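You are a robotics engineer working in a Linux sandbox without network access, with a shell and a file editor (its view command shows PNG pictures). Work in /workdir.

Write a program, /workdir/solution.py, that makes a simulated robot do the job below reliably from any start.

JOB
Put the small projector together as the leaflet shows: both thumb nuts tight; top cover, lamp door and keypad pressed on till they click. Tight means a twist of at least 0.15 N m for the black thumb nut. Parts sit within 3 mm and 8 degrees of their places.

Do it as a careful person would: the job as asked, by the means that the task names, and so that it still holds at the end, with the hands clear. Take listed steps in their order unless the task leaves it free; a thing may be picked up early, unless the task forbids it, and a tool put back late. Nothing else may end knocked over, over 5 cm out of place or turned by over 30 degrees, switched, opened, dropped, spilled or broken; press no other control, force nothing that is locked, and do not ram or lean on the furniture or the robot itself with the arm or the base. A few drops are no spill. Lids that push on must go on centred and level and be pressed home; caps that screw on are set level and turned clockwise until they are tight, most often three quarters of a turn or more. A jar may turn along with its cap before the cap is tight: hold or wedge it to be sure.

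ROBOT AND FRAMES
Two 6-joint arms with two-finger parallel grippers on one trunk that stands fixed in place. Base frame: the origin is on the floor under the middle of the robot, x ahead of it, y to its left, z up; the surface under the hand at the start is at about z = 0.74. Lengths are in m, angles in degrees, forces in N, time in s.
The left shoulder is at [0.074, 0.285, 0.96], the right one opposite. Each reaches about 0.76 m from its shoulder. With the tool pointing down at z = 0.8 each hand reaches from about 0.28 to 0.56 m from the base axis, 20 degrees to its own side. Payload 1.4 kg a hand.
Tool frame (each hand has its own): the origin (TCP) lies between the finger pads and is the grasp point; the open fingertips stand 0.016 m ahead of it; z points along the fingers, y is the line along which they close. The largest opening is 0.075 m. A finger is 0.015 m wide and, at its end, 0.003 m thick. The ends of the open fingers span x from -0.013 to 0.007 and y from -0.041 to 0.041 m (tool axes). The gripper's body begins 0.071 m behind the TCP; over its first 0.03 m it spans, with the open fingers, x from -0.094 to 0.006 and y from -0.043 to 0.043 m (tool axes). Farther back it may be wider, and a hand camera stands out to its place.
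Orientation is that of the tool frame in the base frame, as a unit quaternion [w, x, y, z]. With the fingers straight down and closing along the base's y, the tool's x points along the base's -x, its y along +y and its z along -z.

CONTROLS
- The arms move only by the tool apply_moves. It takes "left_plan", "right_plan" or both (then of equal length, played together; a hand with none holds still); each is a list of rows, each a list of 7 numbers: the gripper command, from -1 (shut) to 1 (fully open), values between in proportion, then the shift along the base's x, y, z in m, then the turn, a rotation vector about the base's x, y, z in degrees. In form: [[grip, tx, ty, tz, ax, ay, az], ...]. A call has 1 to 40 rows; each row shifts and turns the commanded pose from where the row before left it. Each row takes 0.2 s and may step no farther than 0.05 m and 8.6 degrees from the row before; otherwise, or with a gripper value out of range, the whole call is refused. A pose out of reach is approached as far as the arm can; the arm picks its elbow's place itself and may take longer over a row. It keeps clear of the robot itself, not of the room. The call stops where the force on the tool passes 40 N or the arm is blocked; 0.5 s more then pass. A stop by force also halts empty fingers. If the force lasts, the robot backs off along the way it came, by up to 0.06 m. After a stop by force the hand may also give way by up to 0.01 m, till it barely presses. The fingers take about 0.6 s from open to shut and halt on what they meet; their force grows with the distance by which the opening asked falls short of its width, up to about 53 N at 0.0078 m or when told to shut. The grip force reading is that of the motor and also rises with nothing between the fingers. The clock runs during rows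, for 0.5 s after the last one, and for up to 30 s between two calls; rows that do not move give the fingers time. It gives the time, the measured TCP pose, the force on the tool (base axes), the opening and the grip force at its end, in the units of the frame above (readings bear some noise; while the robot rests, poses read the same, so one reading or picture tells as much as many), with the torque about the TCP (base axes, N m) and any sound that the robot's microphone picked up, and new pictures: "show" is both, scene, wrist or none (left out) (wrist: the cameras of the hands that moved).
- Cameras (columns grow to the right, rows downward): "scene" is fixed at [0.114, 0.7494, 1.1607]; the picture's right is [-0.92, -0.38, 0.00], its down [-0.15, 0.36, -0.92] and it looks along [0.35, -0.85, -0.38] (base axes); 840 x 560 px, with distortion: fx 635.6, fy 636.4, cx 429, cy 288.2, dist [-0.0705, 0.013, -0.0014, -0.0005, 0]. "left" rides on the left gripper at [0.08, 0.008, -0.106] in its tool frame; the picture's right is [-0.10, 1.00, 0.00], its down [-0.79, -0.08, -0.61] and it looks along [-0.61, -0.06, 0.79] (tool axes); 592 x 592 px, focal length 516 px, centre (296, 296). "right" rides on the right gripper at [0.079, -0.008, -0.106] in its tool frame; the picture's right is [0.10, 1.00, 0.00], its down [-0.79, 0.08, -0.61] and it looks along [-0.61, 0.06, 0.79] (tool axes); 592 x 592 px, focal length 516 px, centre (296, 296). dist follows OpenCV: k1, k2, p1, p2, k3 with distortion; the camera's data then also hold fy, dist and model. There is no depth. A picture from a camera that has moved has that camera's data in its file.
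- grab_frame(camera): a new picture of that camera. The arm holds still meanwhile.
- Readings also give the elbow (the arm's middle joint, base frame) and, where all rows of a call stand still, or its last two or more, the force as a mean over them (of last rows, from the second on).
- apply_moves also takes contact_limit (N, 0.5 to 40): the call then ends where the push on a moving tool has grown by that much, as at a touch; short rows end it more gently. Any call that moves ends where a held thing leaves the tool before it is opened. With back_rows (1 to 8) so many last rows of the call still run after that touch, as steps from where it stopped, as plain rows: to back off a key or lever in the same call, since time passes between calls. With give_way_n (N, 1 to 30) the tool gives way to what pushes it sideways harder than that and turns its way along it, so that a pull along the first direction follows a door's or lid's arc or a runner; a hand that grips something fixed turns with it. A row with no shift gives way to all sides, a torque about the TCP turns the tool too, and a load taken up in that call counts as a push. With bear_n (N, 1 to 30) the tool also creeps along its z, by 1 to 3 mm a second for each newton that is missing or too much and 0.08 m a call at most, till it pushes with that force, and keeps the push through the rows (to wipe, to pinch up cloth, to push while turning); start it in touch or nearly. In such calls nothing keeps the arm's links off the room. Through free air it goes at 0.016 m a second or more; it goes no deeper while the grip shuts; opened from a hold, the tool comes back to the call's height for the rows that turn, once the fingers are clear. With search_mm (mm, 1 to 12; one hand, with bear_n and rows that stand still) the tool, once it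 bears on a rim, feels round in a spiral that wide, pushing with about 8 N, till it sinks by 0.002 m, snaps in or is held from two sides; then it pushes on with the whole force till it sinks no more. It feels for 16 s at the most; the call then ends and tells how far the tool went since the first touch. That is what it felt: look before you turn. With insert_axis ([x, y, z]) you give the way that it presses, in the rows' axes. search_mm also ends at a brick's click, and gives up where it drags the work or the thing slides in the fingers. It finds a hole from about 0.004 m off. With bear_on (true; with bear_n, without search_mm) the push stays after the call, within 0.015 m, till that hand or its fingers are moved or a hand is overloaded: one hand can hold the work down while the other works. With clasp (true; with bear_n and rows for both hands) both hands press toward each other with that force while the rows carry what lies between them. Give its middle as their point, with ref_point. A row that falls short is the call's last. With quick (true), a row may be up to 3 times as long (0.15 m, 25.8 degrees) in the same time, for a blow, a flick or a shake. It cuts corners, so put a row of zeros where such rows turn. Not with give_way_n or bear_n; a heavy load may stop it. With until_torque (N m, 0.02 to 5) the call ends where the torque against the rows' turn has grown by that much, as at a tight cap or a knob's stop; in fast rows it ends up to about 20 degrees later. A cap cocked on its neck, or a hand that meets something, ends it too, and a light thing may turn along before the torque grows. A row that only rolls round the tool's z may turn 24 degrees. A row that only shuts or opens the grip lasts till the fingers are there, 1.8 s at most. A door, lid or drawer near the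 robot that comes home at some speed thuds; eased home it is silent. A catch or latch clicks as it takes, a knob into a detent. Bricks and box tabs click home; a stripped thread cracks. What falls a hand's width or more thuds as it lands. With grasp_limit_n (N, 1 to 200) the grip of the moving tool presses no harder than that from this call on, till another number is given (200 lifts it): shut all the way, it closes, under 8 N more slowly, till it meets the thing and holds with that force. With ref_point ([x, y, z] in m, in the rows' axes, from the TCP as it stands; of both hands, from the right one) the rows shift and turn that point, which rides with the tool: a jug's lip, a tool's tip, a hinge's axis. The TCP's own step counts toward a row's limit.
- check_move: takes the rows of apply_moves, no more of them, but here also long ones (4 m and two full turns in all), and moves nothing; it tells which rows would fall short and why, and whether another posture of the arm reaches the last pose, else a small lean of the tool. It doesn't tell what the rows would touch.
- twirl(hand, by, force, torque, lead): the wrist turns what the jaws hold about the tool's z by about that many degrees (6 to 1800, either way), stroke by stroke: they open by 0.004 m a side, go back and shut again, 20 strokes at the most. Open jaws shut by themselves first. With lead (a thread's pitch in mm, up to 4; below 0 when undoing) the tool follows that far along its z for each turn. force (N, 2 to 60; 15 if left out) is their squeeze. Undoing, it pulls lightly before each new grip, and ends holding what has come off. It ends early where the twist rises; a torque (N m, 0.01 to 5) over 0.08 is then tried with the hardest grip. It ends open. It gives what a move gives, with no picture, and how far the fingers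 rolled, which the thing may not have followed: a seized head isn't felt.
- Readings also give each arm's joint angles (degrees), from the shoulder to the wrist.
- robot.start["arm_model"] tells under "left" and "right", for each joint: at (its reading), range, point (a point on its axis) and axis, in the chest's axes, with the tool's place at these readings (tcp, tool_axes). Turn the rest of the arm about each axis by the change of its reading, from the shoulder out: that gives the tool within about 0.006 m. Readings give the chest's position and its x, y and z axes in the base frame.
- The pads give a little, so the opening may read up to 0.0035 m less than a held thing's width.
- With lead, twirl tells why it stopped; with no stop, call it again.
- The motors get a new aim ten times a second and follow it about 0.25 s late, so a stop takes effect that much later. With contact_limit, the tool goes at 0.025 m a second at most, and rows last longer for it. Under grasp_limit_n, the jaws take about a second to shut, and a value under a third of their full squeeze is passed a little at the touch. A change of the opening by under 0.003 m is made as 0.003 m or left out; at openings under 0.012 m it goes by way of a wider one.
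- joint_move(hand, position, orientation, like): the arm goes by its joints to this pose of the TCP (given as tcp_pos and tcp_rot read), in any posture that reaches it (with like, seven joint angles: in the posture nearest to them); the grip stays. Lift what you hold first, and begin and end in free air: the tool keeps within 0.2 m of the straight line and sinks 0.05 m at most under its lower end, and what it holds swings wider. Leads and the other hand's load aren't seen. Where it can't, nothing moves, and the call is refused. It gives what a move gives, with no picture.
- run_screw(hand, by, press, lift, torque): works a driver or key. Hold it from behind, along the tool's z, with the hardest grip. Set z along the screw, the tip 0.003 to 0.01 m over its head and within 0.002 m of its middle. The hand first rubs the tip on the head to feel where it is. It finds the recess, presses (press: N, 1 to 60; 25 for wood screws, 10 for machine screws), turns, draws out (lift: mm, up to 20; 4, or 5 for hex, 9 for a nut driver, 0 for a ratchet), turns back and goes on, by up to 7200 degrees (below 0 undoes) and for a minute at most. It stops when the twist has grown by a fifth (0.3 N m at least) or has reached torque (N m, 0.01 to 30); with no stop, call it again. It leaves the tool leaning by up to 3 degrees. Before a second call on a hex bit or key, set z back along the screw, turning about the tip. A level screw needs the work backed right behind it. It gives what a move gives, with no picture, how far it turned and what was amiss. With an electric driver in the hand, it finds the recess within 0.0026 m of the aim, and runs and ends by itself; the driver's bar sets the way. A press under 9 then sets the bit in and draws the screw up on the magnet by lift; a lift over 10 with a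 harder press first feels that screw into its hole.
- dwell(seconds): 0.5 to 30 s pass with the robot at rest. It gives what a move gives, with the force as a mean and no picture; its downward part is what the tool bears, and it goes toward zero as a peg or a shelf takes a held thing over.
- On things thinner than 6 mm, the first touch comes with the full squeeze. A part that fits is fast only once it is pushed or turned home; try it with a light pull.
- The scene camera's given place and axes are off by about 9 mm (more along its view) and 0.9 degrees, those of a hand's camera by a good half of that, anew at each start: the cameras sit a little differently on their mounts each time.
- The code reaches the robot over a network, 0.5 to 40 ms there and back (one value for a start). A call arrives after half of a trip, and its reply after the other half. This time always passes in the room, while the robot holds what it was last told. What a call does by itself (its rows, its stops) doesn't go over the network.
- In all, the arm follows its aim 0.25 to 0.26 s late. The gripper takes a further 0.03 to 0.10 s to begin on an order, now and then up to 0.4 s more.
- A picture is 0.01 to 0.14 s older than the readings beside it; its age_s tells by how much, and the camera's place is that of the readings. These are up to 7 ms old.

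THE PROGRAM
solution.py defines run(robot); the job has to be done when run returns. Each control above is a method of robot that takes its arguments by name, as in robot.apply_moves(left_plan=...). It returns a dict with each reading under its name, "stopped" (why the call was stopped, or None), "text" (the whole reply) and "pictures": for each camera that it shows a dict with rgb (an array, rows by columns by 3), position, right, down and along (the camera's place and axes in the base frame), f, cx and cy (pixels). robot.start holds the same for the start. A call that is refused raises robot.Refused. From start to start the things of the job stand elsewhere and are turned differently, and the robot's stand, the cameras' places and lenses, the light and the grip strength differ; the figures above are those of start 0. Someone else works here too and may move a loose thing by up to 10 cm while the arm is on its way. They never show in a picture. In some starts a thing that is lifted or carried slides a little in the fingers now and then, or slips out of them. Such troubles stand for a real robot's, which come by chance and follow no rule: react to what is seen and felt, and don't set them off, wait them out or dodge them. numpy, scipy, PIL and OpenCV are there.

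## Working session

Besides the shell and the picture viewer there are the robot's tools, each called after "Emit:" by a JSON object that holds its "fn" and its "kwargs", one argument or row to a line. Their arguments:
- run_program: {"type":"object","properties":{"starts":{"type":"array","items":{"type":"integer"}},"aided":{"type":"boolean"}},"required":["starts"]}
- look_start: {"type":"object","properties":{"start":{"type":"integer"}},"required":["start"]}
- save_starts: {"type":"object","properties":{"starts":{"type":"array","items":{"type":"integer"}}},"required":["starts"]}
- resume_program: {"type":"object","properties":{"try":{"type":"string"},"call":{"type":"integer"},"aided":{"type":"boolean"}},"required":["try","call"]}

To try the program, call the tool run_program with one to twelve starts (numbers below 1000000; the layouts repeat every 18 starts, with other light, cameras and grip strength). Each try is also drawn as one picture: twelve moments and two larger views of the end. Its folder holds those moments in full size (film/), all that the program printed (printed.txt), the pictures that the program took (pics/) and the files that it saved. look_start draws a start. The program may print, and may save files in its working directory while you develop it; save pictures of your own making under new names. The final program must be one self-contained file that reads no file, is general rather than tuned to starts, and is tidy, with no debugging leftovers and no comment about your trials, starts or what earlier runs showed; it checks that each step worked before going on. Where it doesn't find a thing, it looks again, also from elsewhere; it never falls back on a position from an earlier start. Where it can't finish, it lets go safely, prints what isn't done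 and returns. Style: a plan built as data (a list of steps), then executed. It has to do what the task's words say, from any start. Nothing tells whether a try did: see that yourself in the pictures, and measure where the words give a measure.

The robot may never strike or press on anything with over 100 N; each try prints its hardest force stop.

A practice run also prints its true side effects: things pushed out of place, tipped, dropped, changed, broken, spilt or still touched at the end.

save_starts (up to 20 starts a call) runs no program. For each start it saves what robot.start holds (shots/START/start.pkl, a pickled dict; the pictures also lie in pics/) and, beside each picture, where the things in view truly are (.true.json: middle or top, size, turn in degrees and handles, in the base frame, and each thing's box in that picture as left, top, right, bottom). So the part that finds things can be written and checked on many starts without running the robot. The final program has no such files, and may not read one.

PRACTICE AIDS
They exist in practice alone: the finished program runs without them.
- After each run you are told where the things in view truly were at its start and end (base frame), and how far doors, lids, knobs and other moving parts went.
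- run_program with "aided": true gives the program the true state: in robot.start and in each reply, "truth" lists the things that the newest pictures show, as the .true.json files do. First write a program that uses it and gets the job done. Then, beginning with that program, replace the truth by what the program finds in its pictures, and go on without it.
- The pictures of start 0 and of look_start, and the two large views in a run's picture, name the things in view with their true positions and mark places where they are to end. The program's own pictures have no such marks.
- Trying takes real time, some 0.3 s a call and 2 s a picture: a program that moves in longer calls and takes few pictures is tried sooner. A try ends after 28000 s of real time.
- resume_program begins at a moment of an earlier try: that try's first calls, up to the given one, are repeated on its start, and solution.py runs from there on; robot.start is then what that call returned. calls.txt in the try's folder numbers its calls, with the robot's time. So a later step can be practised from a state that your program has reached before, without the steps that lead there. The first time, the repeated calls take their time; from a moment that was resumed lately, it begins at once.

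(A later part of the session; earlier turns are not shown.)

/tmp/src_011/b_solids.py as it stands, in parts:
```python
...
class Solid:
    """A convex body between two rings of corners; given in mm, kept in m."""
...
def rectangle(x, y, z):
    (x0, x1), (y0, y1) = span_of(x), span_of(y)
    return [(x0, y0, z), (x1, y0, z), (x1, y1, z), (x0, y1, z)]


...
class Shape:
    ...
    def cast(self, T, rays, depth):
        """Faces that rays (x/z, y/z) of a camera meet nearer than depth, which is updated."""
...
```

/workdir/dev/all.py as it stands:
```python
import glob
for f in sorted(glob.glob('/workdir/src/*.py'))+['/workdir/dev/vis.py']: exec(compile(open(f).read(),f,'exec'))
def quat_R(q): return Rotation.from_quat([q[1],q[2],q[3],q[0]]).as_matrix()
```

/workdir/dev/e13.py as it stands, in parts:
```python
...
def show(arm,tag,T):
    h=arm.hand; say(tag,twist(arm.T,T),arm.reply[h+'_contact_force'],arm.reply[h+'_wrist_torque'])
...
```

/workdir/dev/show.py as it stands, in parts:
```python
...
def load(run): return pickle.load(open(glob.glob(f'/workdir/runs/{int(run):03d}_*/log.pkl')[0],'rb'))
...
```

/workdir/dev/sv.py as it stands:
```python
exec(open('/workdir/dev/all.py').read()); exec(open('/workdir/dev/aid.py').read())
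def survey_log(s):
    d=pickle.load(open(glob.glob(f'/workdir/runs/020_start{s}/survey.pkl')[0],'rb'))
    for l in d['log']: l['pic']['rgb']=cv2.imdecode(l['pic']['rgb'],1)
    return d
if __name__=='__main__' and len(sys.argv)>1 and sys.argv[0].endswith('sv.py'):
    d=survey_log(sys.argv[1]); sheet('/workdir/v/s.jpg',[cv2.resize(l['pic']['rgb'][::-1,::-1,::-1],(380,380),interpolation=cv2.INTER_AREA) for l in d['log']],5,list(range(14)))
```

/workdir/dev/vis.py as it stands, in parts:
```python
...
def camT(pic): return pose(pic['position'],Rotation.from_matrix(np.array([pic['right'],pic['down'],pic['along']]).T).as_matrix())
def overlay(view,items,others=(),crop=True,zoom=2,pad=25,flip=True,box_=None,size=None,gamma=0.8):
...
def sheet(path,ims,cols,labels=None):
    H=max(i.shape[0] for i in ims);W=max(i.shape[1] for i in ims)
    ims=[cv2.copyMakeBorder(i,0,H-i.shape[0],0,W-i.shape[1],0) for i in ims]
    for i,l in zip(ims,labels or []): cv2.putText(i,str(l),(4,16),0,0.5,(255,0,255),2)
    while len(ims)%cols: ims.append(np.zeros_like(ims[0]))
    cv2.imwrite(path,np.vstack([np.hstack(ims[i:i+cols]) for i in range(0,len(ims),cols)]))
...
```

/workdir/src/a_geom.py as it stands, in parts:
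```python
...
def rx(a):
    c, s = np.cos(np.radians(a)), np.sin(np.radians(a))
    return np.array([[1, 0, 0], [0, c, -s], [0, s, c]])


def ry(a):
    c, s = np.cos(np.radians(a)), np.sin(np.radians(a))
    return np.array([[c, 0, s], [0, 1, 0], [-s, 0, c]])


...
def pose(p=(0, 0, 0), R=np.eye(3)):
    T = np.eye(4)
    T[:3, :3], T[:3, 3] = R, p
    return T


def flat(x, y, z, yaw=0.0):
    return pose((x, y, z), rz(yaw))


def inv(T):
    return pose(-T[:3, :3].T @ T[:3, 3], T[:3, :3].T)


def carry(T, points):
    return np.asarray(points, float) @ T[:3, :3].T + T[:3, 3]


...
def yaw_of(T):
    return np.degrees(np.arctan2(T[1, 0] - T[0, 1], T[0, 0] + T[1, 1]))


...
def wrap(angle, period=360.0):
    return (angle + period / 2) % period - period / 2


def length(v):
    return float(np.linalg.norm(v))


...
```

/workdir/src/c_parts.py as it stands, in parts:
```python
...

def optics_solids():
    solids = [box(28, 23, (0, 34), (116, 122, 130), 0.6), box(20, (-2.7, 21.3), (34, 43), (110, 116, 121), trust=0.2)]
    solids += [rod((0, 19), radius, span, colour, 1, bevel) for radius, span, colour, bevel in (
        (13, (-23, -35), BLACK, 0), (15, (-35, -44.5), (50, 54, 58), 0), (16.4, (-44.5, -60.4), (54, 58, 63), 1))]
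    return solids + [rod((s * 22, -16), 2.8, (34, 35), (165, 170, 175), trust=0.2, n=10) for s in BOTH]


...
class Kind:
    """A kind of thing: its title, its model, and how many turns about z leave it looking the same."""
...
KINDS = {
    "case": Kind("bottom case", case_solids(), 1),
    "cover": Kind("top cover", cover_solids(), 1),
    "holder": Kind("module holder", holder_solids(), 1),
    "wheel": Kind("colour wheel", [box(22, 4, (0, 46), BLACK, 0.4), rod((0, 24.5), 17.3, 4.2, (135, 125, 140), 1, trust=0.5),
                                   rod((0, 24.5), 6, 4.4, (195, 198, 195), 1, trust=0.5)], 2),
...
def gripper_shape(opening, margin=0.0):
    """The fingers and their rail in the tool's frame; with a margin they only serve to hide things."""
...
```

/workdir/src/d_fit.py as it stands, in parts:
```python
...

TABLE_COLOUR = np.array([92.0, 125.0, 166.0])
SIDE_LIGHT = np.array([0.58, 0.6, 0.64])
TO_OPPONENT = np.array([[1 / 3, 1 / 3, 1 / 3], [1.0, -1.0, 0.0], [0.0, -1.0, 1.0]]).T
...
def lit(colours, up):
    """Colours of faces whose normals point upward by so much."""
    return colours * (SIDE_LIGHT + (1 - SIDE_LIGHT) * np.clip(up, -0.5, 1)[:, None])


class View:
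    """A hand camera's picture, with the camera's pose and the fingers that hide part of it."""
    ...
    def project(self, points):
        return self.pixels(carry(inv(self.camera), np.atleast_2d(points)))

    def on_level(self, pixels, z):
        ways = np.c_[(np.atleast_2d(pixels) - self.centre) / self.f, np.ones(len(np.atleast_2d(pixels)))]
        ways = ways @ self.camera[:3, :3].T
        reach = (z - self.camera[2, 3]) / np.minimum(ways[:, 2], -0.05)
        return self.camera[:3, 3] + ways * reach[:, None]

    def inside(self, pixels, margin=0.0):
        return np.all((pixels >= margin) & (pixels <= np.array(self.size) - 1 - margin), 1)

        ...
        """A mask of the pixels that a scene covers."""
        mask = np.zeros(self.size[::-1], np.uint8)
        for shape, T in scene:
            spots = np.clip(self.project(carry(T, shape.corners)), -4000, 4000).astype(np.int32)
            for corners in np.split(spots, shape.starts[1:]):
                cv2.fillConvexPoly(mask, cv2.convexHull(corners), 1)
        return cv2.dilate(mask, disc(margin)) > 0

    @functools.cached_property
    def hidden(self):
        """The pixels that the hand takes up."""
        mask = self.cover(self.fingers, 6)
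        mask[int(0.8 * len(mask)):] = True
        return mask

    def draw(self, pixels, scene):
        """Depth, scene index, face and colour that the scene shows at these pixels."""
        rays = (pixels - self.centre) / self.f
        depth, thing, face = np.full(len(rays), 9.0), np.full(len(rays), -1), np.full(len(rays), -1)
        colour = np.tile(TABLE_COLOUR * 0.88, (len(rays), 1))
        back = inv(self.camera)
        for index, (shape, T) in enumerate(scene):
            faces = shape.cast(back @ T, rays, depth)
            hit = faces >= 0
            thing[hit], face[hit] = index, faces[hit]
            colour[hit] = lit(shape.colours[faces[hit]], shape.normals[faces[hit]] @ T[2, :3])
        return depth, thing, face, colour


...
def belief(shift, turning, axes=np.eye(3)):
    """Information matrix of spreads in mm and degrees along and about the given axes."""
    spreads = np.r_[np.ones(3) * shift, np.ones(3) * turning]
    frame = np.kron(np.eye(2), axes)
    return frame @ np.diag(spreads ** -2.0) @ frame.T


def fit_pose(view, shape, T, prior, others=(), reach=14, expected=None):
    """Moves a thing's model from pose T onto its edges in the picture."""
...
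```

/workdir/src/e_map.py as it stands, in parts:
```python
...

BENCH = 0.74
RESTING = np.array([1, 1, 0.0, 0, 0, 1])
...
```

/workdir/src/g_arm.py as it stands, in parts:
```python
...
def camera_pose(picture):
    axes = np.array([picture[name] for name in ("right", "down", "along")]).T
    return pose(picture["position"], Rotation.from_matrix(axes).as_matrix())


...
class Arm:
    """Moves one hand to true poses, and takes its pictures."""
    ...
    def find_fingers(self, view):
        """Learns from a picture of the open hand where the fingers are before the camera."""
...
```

View /workdir/v/s.jpg

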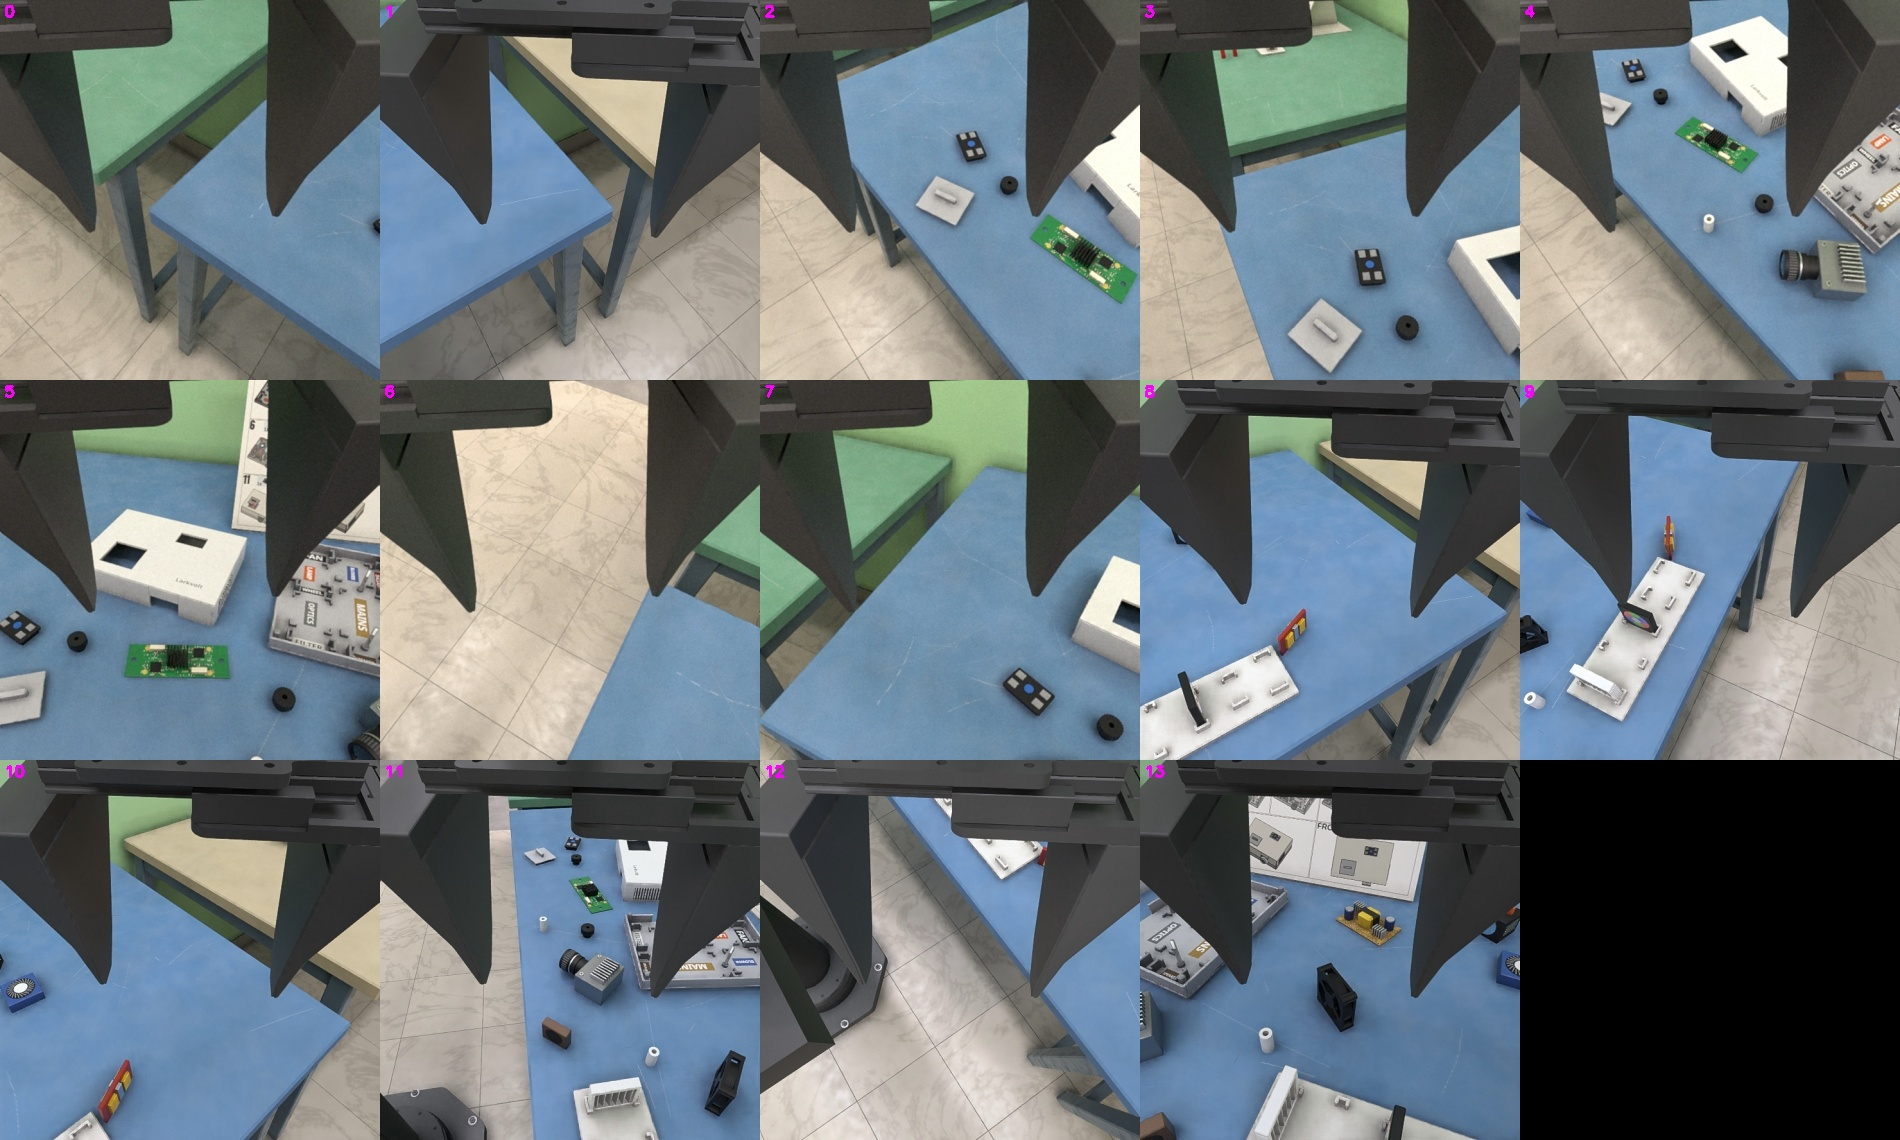

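```bash
cd /workdir; cat > /tmp/lf.py <<'E'
exec(open('/workdir/dev/all.py').read())
from scipy.optimize import least_squares
C={0:[(297,324),(414,233),(346,116),(201,149)],9:[(274,1438-1120),(399,1335-1120),(331,1216-1120),(178,1253-1120)],14:[(1064-840,1450-1120),(1196-840,1343-1120),(1105-840,1215-1120),(946-840,1270-1120)],3:[(520,858-560),(628,924-560),(713,766-560),(588,742-560)],6:[(1453-840,845-560),(1587-840,955-560),None,(1548-840,704-560)]}
for s,c in C.items():
    p=pickle.load(open(f'shots/{s}/start.pkl','rb'))['pictures']['scene']; T=camT(p)
    if s==0: print({k:v for k,v in p.items() if k!='rgb'})
    K=np.array([[p['f'],0,p['cx']],[0,p['fy'],p['cy']],[0,0,1]])
    def res(x):
        P=carry(flat(x[0],x[1],BENCH,x[2])@pose((0,0,0),ry(-x[5])),[(0,x[3]/2,0),(0,-x[3]/2,0),(x[4],-x[3]/2,0),(x[4],x[3]/2,0)])
        u=cv2.projectPoints(carry(inv(T),P),np.zeros(3),np.zeros(3),K,np.array(p['dist']))[0][:,0]
        return np.concatenate([u[i]-c[i] for i in range(4) if c[i]]+[[(x[5]-55)*.01]])
    r=least_squares(res,[.65,0,0,.35,.25,55]); print(s,np.round(r.x,3).tolist(),np.abs(r.fun).max())
E
python /tmp/lf.py
```

```text
{'position': array([0.11, 0.75, 1.16]), 'right': array([-0.92, -0.38,  0.  ]), 'down': array([-0.15,  0.36, -0.92]), 'along': array([ 0.35, -0.85, -0.38]), 'f': 635.6, 'cx': 429.0, 'cy': 288.2, 'fy': 636.4, 'dist': array([-0.07,  0.01, -0.  , -0.  ,  0.  ]), 'model': 'radial', 'age_s': 0.064}
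0 [0.64, -0.212, 1.554, 0.462, 0.29, 60.034] 3.404495399738437
9 [0.692, -0.285, -4.078, 0.495, 0.311, 62.365] 5.821897203516414
14 [0.832, -0.04, -0.251, 0.437, 0.312, 56.569] 3.692889219245501
3 [0.772, -0.102, 2.952, 0.438, 0.306, 60.117] 1.5258065378606034
6 [0.73, -0.133, 12.111, 0.4, 0.293, 59.369] 0.04368728077932836
```

```bash
cd /workdir; python - <<'P'
p='/workdir/src/c_parts.py'; s=open(p).read()
s=s.replace('''def optics_solids():''','''def leaflet_solids():
    """The leaflet leans back on its stand by 30 degrees."""
    return [Solid(*(rectangle((z * 0.577, z * 0.577 + 5), 220, z) for z in (low, low + 26)), (235, 235, 235), trust=0)
            for low in range(0, 260, 26)]


def optics_solids():''')
s=s.replace('''    "wheel": Kind("colour wheel"''','''    "leaflet": Kind("leaflet", leaflet_solids(), 1),
    "wheel": Kind("colour wheel"''')
open(p,'w').write(s)
p='/workdir/src/d_fit.py'; s=open(p).read()
s=s.replace('''    def draw(self, pixels, scene):''','''    @functools.cached_property
    def bare(self):
        """For each pixel, how much it looks like the bench, in the light or in a shadow."""
        r, g, b = np.log(cv2.GaussianBlur(self.rgb, (0, 0), 1.2) / TABLE_COLOUR + 0.01).transpose(2, 0, 1)
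        off = ((r - g) / 0.15) ** 2 + ((b - g) / 0.11) ** 2 + ((g + 0.2) / 0.6) ** 4
        return (1 / (1 + off ** 3)).astype(np.float32)

    def draw(self, pixels, scene):''')
open(p,'w').write(s)
P
cat > src/e_find.py <<'E'


# ---------------------------------------------------- finding things by their looks

LYING = {"fan": (90, -90), "wheel": (90,), "filter": (90,), "speaker": (90,), "ballast": (90,), "spacer": (90,)}
INNER, RING = 96, 48


@functools.cache
def stances(kind):
    """The poses in which a thing may rest with its middle over the origin, upright first."""
    poses = []
    for angle in (0, *LYING.get(kind, ())):
        corners = KINDS[kind].shape.corners @ rx(angle).T
        middle = (corners.min(0) + corners.max(0)) / 2
        poses.append(pose((-middle[0], -middle[1], -corners[:, 2].min() * bool(angle)), rx(angle)))
    return poses


def evenly(items, count):
    return items[np.linspace(0, len(items) - 1, count).astype(int)]


@functools.cache
def sketches(kind, stance, elevation):
    """A thing as seen from -x at each of some yaws: the yaws, points on it and round it, and its colours."""
    shape, rest = KINDS[kind].shape, stances(kind)[stance]
    period = 180 if stance else 360 // KINDS[kind].symmetry
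    yaws = np.arange(0, period, 10 if length(KINDS[kind].size) > 0.1 else 15)
    R = ry(elevation) @ np.array([[0, 0, 1], [-1, 0, 0], [0, -1, 0]])
    camera = pose(carry(rest, KINDS[kind].middle) - R[:, 2] * (0.35 + length(KINDS[kind].size)), R)
    points, colours = [], []
    for yaw in yaws:
        T = flat(0, 0, 0, yaw) @ rest
        seen = carry(inv(camera) @ T, shape.corners)
        spots = seen[:, :2] / seen[:, 2:]
        step = np.sqrt(np.ptp(spots, axis=0).prod() / 500)
        grid = np.stack(np.meshgrid(*(np.arange(a - 4 * step, b + 4 * step, step) for a, b in zip(spots.min(0), spots.max(0)))), -1)
        rays, depth = grid.reshape(-1, 2), np.full(grid[..., 0].size, 9.0)
        faces = shape.cast(inv(camera) @ T, rays, depth)
        away = cv2.distanceTransform((faces < 0).reshape(grid.shape[:2]).astype(np.uint8), cv2.DIST_L2, 3).ravel()
        inner, ring = evenly(np.flatnonzero(away == 0), INNER), evenly(np.flatnonzero((away > 1.5) & (away < 3.5)), RING)
        depth[ring] = depth[inner][np.linalg.norm(rays[ring, None] - rays[inner], axis=2).argmin(1)]
        both = np.r_[inner, ring]
        points.append(carry(camera, np.c_[rays[both], np.ones(len(both))] * depth[both, None]))
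        colours.append(lit(shape.colours[faces[inner]], shape.normals[faces[inner]] @ T[2, :3]) @ TO_OPPONENT)
    return yaws, np.array(points, np.float32), np.array(colours, np.float32)


def alike(found, due):
    """How well colours agree with those that are due, allowing for shade."""
    bright = np.log((found[..., 0] + 25) / (due[..., 0] + 25)) / 0.33
    tint = found[..., 1:] / (found[..., :1] + 40) - due[..., 1:] / (due[..., :1] + 40)
    leeway = 0.085 + 0.35 * np.abs(due[..., 1:]).max(-1) / (due[..., 0] + 40)
    return 1 / (1 + (bright ** 2 + np.sum(tint ** 2, -1) / leeway ** 2) / 2) ** 2


class Finder:
    """Rates poses of things by the colours that a view has on them and round them."""

    def __init__(self, view, hidden, where):
        self.view = view
        self.layers = np.dstack([cv2.GaussianBlur(view.opponent, (0, 0), 1.3), view.bare, ~hidden]).astype(np.float32)
        self.layers[[0, -1]], self.layers[:, [0, -1]] = 0, 0
        self.seeds = (cv2.blur(view.bare, (5, 5)) < 0.6) & ~hidden & where

    def rate(self, places, headings, points, colours):
        """Scores of sketches, given by their points and colours, at places and turned by headings."""
        c, s = (f(np.radians(headings)).astype(np.float32)[..., None] for f in (np.cos, np.sin))
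        x, y, z = np.moveaxis(points, -1, 0)
        px, py, pz = np.moveaxis((places - self.view.camera[:3, 3]).astype(np.float32)[..., None, :], -1, 0)
        x, y, z = px + c * x - s * y, py + s * x + c * y, pz + z
        u, v, w = (a * x + b * y + d * z for a, b, d in self.view.camera[:3, :3].T.astype(np.float32))
        scale = np.float32(self.view.f) / np.maximum(w, np.float32(0.01))
        column, row = (np.clip(a * scale + np.float32(middle + 0.5), 0, size - 1).astype(np.int32)
                       for a, middle, size in zip((u, v), self.view.centre, self.view.size))
        found, n = self.layers[row, column], colours.shape[-2]
        shown, bare = found[..., 4], found[..., 3]
        inner = (0.7 * alike(found[..., :n, :3], colours) + 0.3 * (1 - bare[..., :n])) * shown[..., :n]
        unlike = 1 - alike(found[..., n:, :3], colours.mean(-2, keepdims=True))
        ring = np.maximum(bare[..., n:], 0.7 * unlike) * shown[..., n:]
        share = shown.mean(-1)
        return (inner.sum(-1) / (shown[..., :n].sum(-1) + 1e-3) * (0.3 + 0.7 * ring.sum(-1) / (shown[..., n:].sum(-1) + 1e-3))
                * np.clip(0.55 + 0.6 * share, 0, 1) * (share > 0.35))

    def sightings(self, kind, stance, least=0.42):
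        """The likeliest poses of a thing in this stance, with their scores."""
        view, rest, size = self.view, stances(kind)[stance], KINDS[kind].size
        spacing = np.clip(size[:2].min() / 7, 0.003, 0.03)
        every = max(2, int(spacing * view.f / 1.3 / (view.camera[2, 3] - BENCH)))
        pixels = np.argwhere(self.seeds[::every, ::every])[:, ::-1] * every
        places = view.on_level(pixels, BENCH + carry(rest, KINDS[kind].middle)[2])
        sight = places - view.camera[:3, 3]
        headings = np.degrees(np.arctan2(sight[:, 1], sight[:, 0]))
        elevations = np.rint(np.degrees(np.arctan2(-sight[:, 2], np.hypot(sight[:, 0], sight[:, 1]))) / 12).astype(int) * 12
        places[:, 2], rated = BENCH, []
        for elevation in np.unique(elevations[elevations > 0]).tolist():
            k = np.flatnonzero(elevations == elevation)
            yaws, points, colours = sketches(kind, stance, elevation)
            rough = self.rate(places[k, None], headings[k, None], points[:, 3::7], colours[:, 3::7])
            i, j = np.unravel_index(np.argsort(-rough, axis=None)[:250], rough.shape)
            scores = self.rate(places[k[i]], headings[k[i]], points[j], colours[j])
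            rated += [(score, a, yaws[b], points[b], colours[b]) for score, a, b in zip(scores, k[i], j) if score > 0.8 * least]
        rated.sort(key=lambda item: -item[0])
        found = []
        while rated and len(found) < 4:
            _, k, yaw, points, colours = rated[0]
            place, heading = places[k], headings[k]
            rated = [item for item in rated if length(places[item[1]] - place) > 0.4 * size[:2].max()
                     or abs(wrap(item[2] - yaw, 360 / KINDS[kind].symmetry)) > 40]
            for step in (1, 1, 0.5, 0.5, 0.25):
                moves = (np.indices((3, 3, 3)).reshape(3, -1).T - 1) * step
                tried = place + moves * (spacing, spacing, 0), heading + moves[:, 2] * 4
                scores = self.rate(*tried, points, colours)
                place, heading = (values[scores.argmax()] for values in tried)
            found.append((float(scores.max()), flat(*place, heading + yaw) @ rest))
        return [item for item in found if item[0] > least]


def resemblance(view, shape, T, others):
    """How well the picture has a thing's colours where it would show at T, and how much of it would show."""
    spots = view.project(carry(T, shape.corners))
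    step = max(1.0, np.sqrt(np.ptp(spots, axis=0).prod() / 1500))
    pixels = np.stack(np.meshgrid(*(np.arange(a, b, step) for a, b in zip(spots.min(0), spots.max(0)))), -1).reshape(-1, 2)
    whole = view.draw(pixels, [(shape, T)])[1] == 0
    pixels = pixels[whole & view.inside(pixels)]
    _, thing, _, colour = view.draw(pixels, [(shape, T), *others])
    column, row = np.rint(pixels).astype(int).T
    shown = (thing == 0) & ~view.hidden[row, column]
    agreed = alike(view.opponent[row, column], colour @ TO_OPPONENT)[shown]
    return agreed.sum() / max(1, len(agreed)), shown.sum() / max(1, whole.sum())
E
sed -i 's/^BENCH = 0.74$//' src/e_map.py; sed -i 's/^TABLE_COLOUR = np.array(\[92.0, 125.0, 166.0\])/BENCH = 0.74\n&/' src/d_fit.py; head -8 src/e_map.py
cat > dev/det1.py <<'E'
# raw detector on survey views: sightings + free edge fit
exec(open('/workdir/dev/sv.py').read().split("if __name__=='__main__' and")[0])
d=survey_log(sys.argv[1]); ims=[]; FING={}
class FA: pass
for i,l in enumerate(d['log']):
    v=View(l['pic'],camera_pose(l['pic'])); h=l['hand']
    if h not in FING:
        a=FA(); a.opening=l['opening']; a.eye=FA(); a.eye.mount=d['mounts'][h]; FING[h]=Arm.find_fingers(a,v)[1]
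    if str(i) not in sys.argv[2:]: continue
    v.fingers=[(gripper_shape(l['opening'],.8),v.camera@FING[h])]; t0=time.time()
    px=np.indices(v.size[::-1])[::-1].reshape(2,-1).T; P=v.on_level(px,BENCH+.02); where=((P[:,0]>.18)&(P[:,0]<.9)&(np.abs(P[:,1])<.68)).reshape(v.size[::-1])
    F=Finder(v,v.hidden,where); out=[]
    for k in KINDS:
        if k=='leaflet': continue
        for st in range(len(stances(k))):
            out+=[(s,k,st,T) for s,T in F.sightings(k,st)]
    t1=time.time(); res=[]
    for s,k,st,T in out:
        f=fit_pose(v,KINDS[k].shape,T,belief(12,4),(),14); r,sh=resemblance(v,KINDS[k].shape,f.T,()); res.append((f.share*r,s,k,st,f,r,sh))
    print('view',i,len(out),'%.1f %.1f s'%(t1-t0,time.time()-t1))
    res.sort(key=lambda r:-r[0])
    for q,s,k,st,f,r,sh in res[:14]: print(f'   {k:8s}{st} q {q:.2f} sk {s:.2f} share {f.share:.2f}/{f.count} res {r:.2f} vis {sh:.2f}',np.round(f.T[:3,3]*1000),round(yaw_of(f.T)))
    ims+=[overlay(v,[(KINDS[r[2]].shape,r[4].T) for r in res if r[0]>.35],box_=(0,0,592,592),zoom=1),np.dstack([(v.bare*200+55*v.hidden).astype(np.uint8)]*3)[::-1,::-1].copy()]
sheet('/workdir/v/s.jpg',ims,2)
E
python dev/det1.py 14 4 11
```

```text
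# ------------------------------- where things are, and how the arms are misread


RESTING = np.array([1, 1, 0.0, 0, 0, 1])


view 4 54 7.5 1.5 s
   spacer  0 q 0.76 sk 0.70 share 1.00/83 res 0.76 vis 1.00 [430. 135. 745.] 36
   nut     0 q 0.66 sk 0.74 share 0.97/136 res 0.68 vis 1.00 [506. 109. 731.] 31
   speaker 0 q 0.56 sk 0.66 share 0.89/99 res 0.63 vis 0.54 [415. -80. 736.] -45
   nut     0 q 0.54 sk 0.55 share 0.91/95 res 0.59 vis 0.40 [542. 354. 736.] 59
   optics  0 q 0.48 sk 0.62 share 0.84/780 res 0.58 vis 1.00 [490.  -5. 737.] -140
   video   0 q 0.45 sk 0.68 share 0.91/759 res 0.49 vis 1.00 [539. 227. 739.] 98
   door    0 q 0.29 sk 0.64 share 0.50/148 res 0.58 vis 0.53 [469. 385. 736.] -160
   filter  0 q 0.27 sk 0.57 share 0.33/142 res 0.80 vis 0.68 [622. 239. 742.] 30
   filter  0 q 0.23 sk 0.71 share 0.30/175 res 0.76 vis 0.67 [626. 189. 743.] -175
   nut     0 q 0.22 sk 0.49 share 0.35/135 res 0.61 vis 1.00 [473.  19. 742.] 13
   spacer  0 q 0.21 sk 0.54 share 0.26/17 res 0.83 vis 0.45 [632. 264. 744.] 42
   spacer  0 q 0.21 sk 0.53 share 0.26/16 res 0.82 vis 0.50 [632. 263. 744.] 37
   spacer  1 q 0.21 sk 0.59 share 0.49/58 res 0.42 vis 1.00 [424. 131. 744.] 127
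   speaker 0 q 0.19 sk 0.51 share 0.40/95 res 0.46 vis 0.49 [405. -70. 740.] -39
view 11 69 5.0 1.8 s
   spacer  0 q 0.77 sk 0.77 share 1.00/84 res 0.77 vis 1.00 [ 535. -117.  734.] 45
   spacer  0 q 0.75 sk 0.75 share 0.98/63 res 0.76 vis 1.00 [434. 150. 736.] 98
   speaker 0 q 0.61 sk 0.70 share 0.97/293 res 0.63 vis 1.00 [429. -68. 729.] 138
   speaker 0 q 0.60 sk 0.56 share 0.97/295 res 0.62 vis 1.00 [429. -67. 728.] 139
   fan     0 q 0.58 sk 0.65 share 1.00/168 res 0.58 vis 1.00 [ 598. -164.  731.] 49
   fan     0 q 0.58 sk 0.71 share 1.00/167 res 0.58 vis 1.00 [ 598. -164.  731.] 49
   fan     0 q 0.58 sk 0.64 share 1.00/189 res 0.58 vis 1.00 [ 598. -164.  731.] -131
   fan     0 q 0.58 sk 0.70 share 1.00/190 res 0.58 vis 1.00 [ 598. -164.  731.] -131
   nut     0 q 0.54 sk 0.63 share 0.96/145 res 0.57 vis 1.00 [508. 127. 732.] 74
   video   0 q 0.52 sk 0.69 share 0.95/454 res 0.55 vis 0.88 [537. 247. 737.] 101
   spacer  1 q 0.51 sk 0.73 share 0.64/30 res 0.79 vis 1.00 [ 481. -154.  760.] 91
   optics  0 q 0.45 sk 0.65 share 0.83/695 res 0.54 vis 1.00 [499.   7. 736.] -137
   door    0 q 0.43 sk 0.62 share 0.68/335 res 0.64 vis 1.00 [ 482. -166.  740.] -179
   spacer  1 q 0.42 sk 0.72 share 0.50/31 res 0.84 vis 1.00 [ 453. -152.  761.] 88
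```

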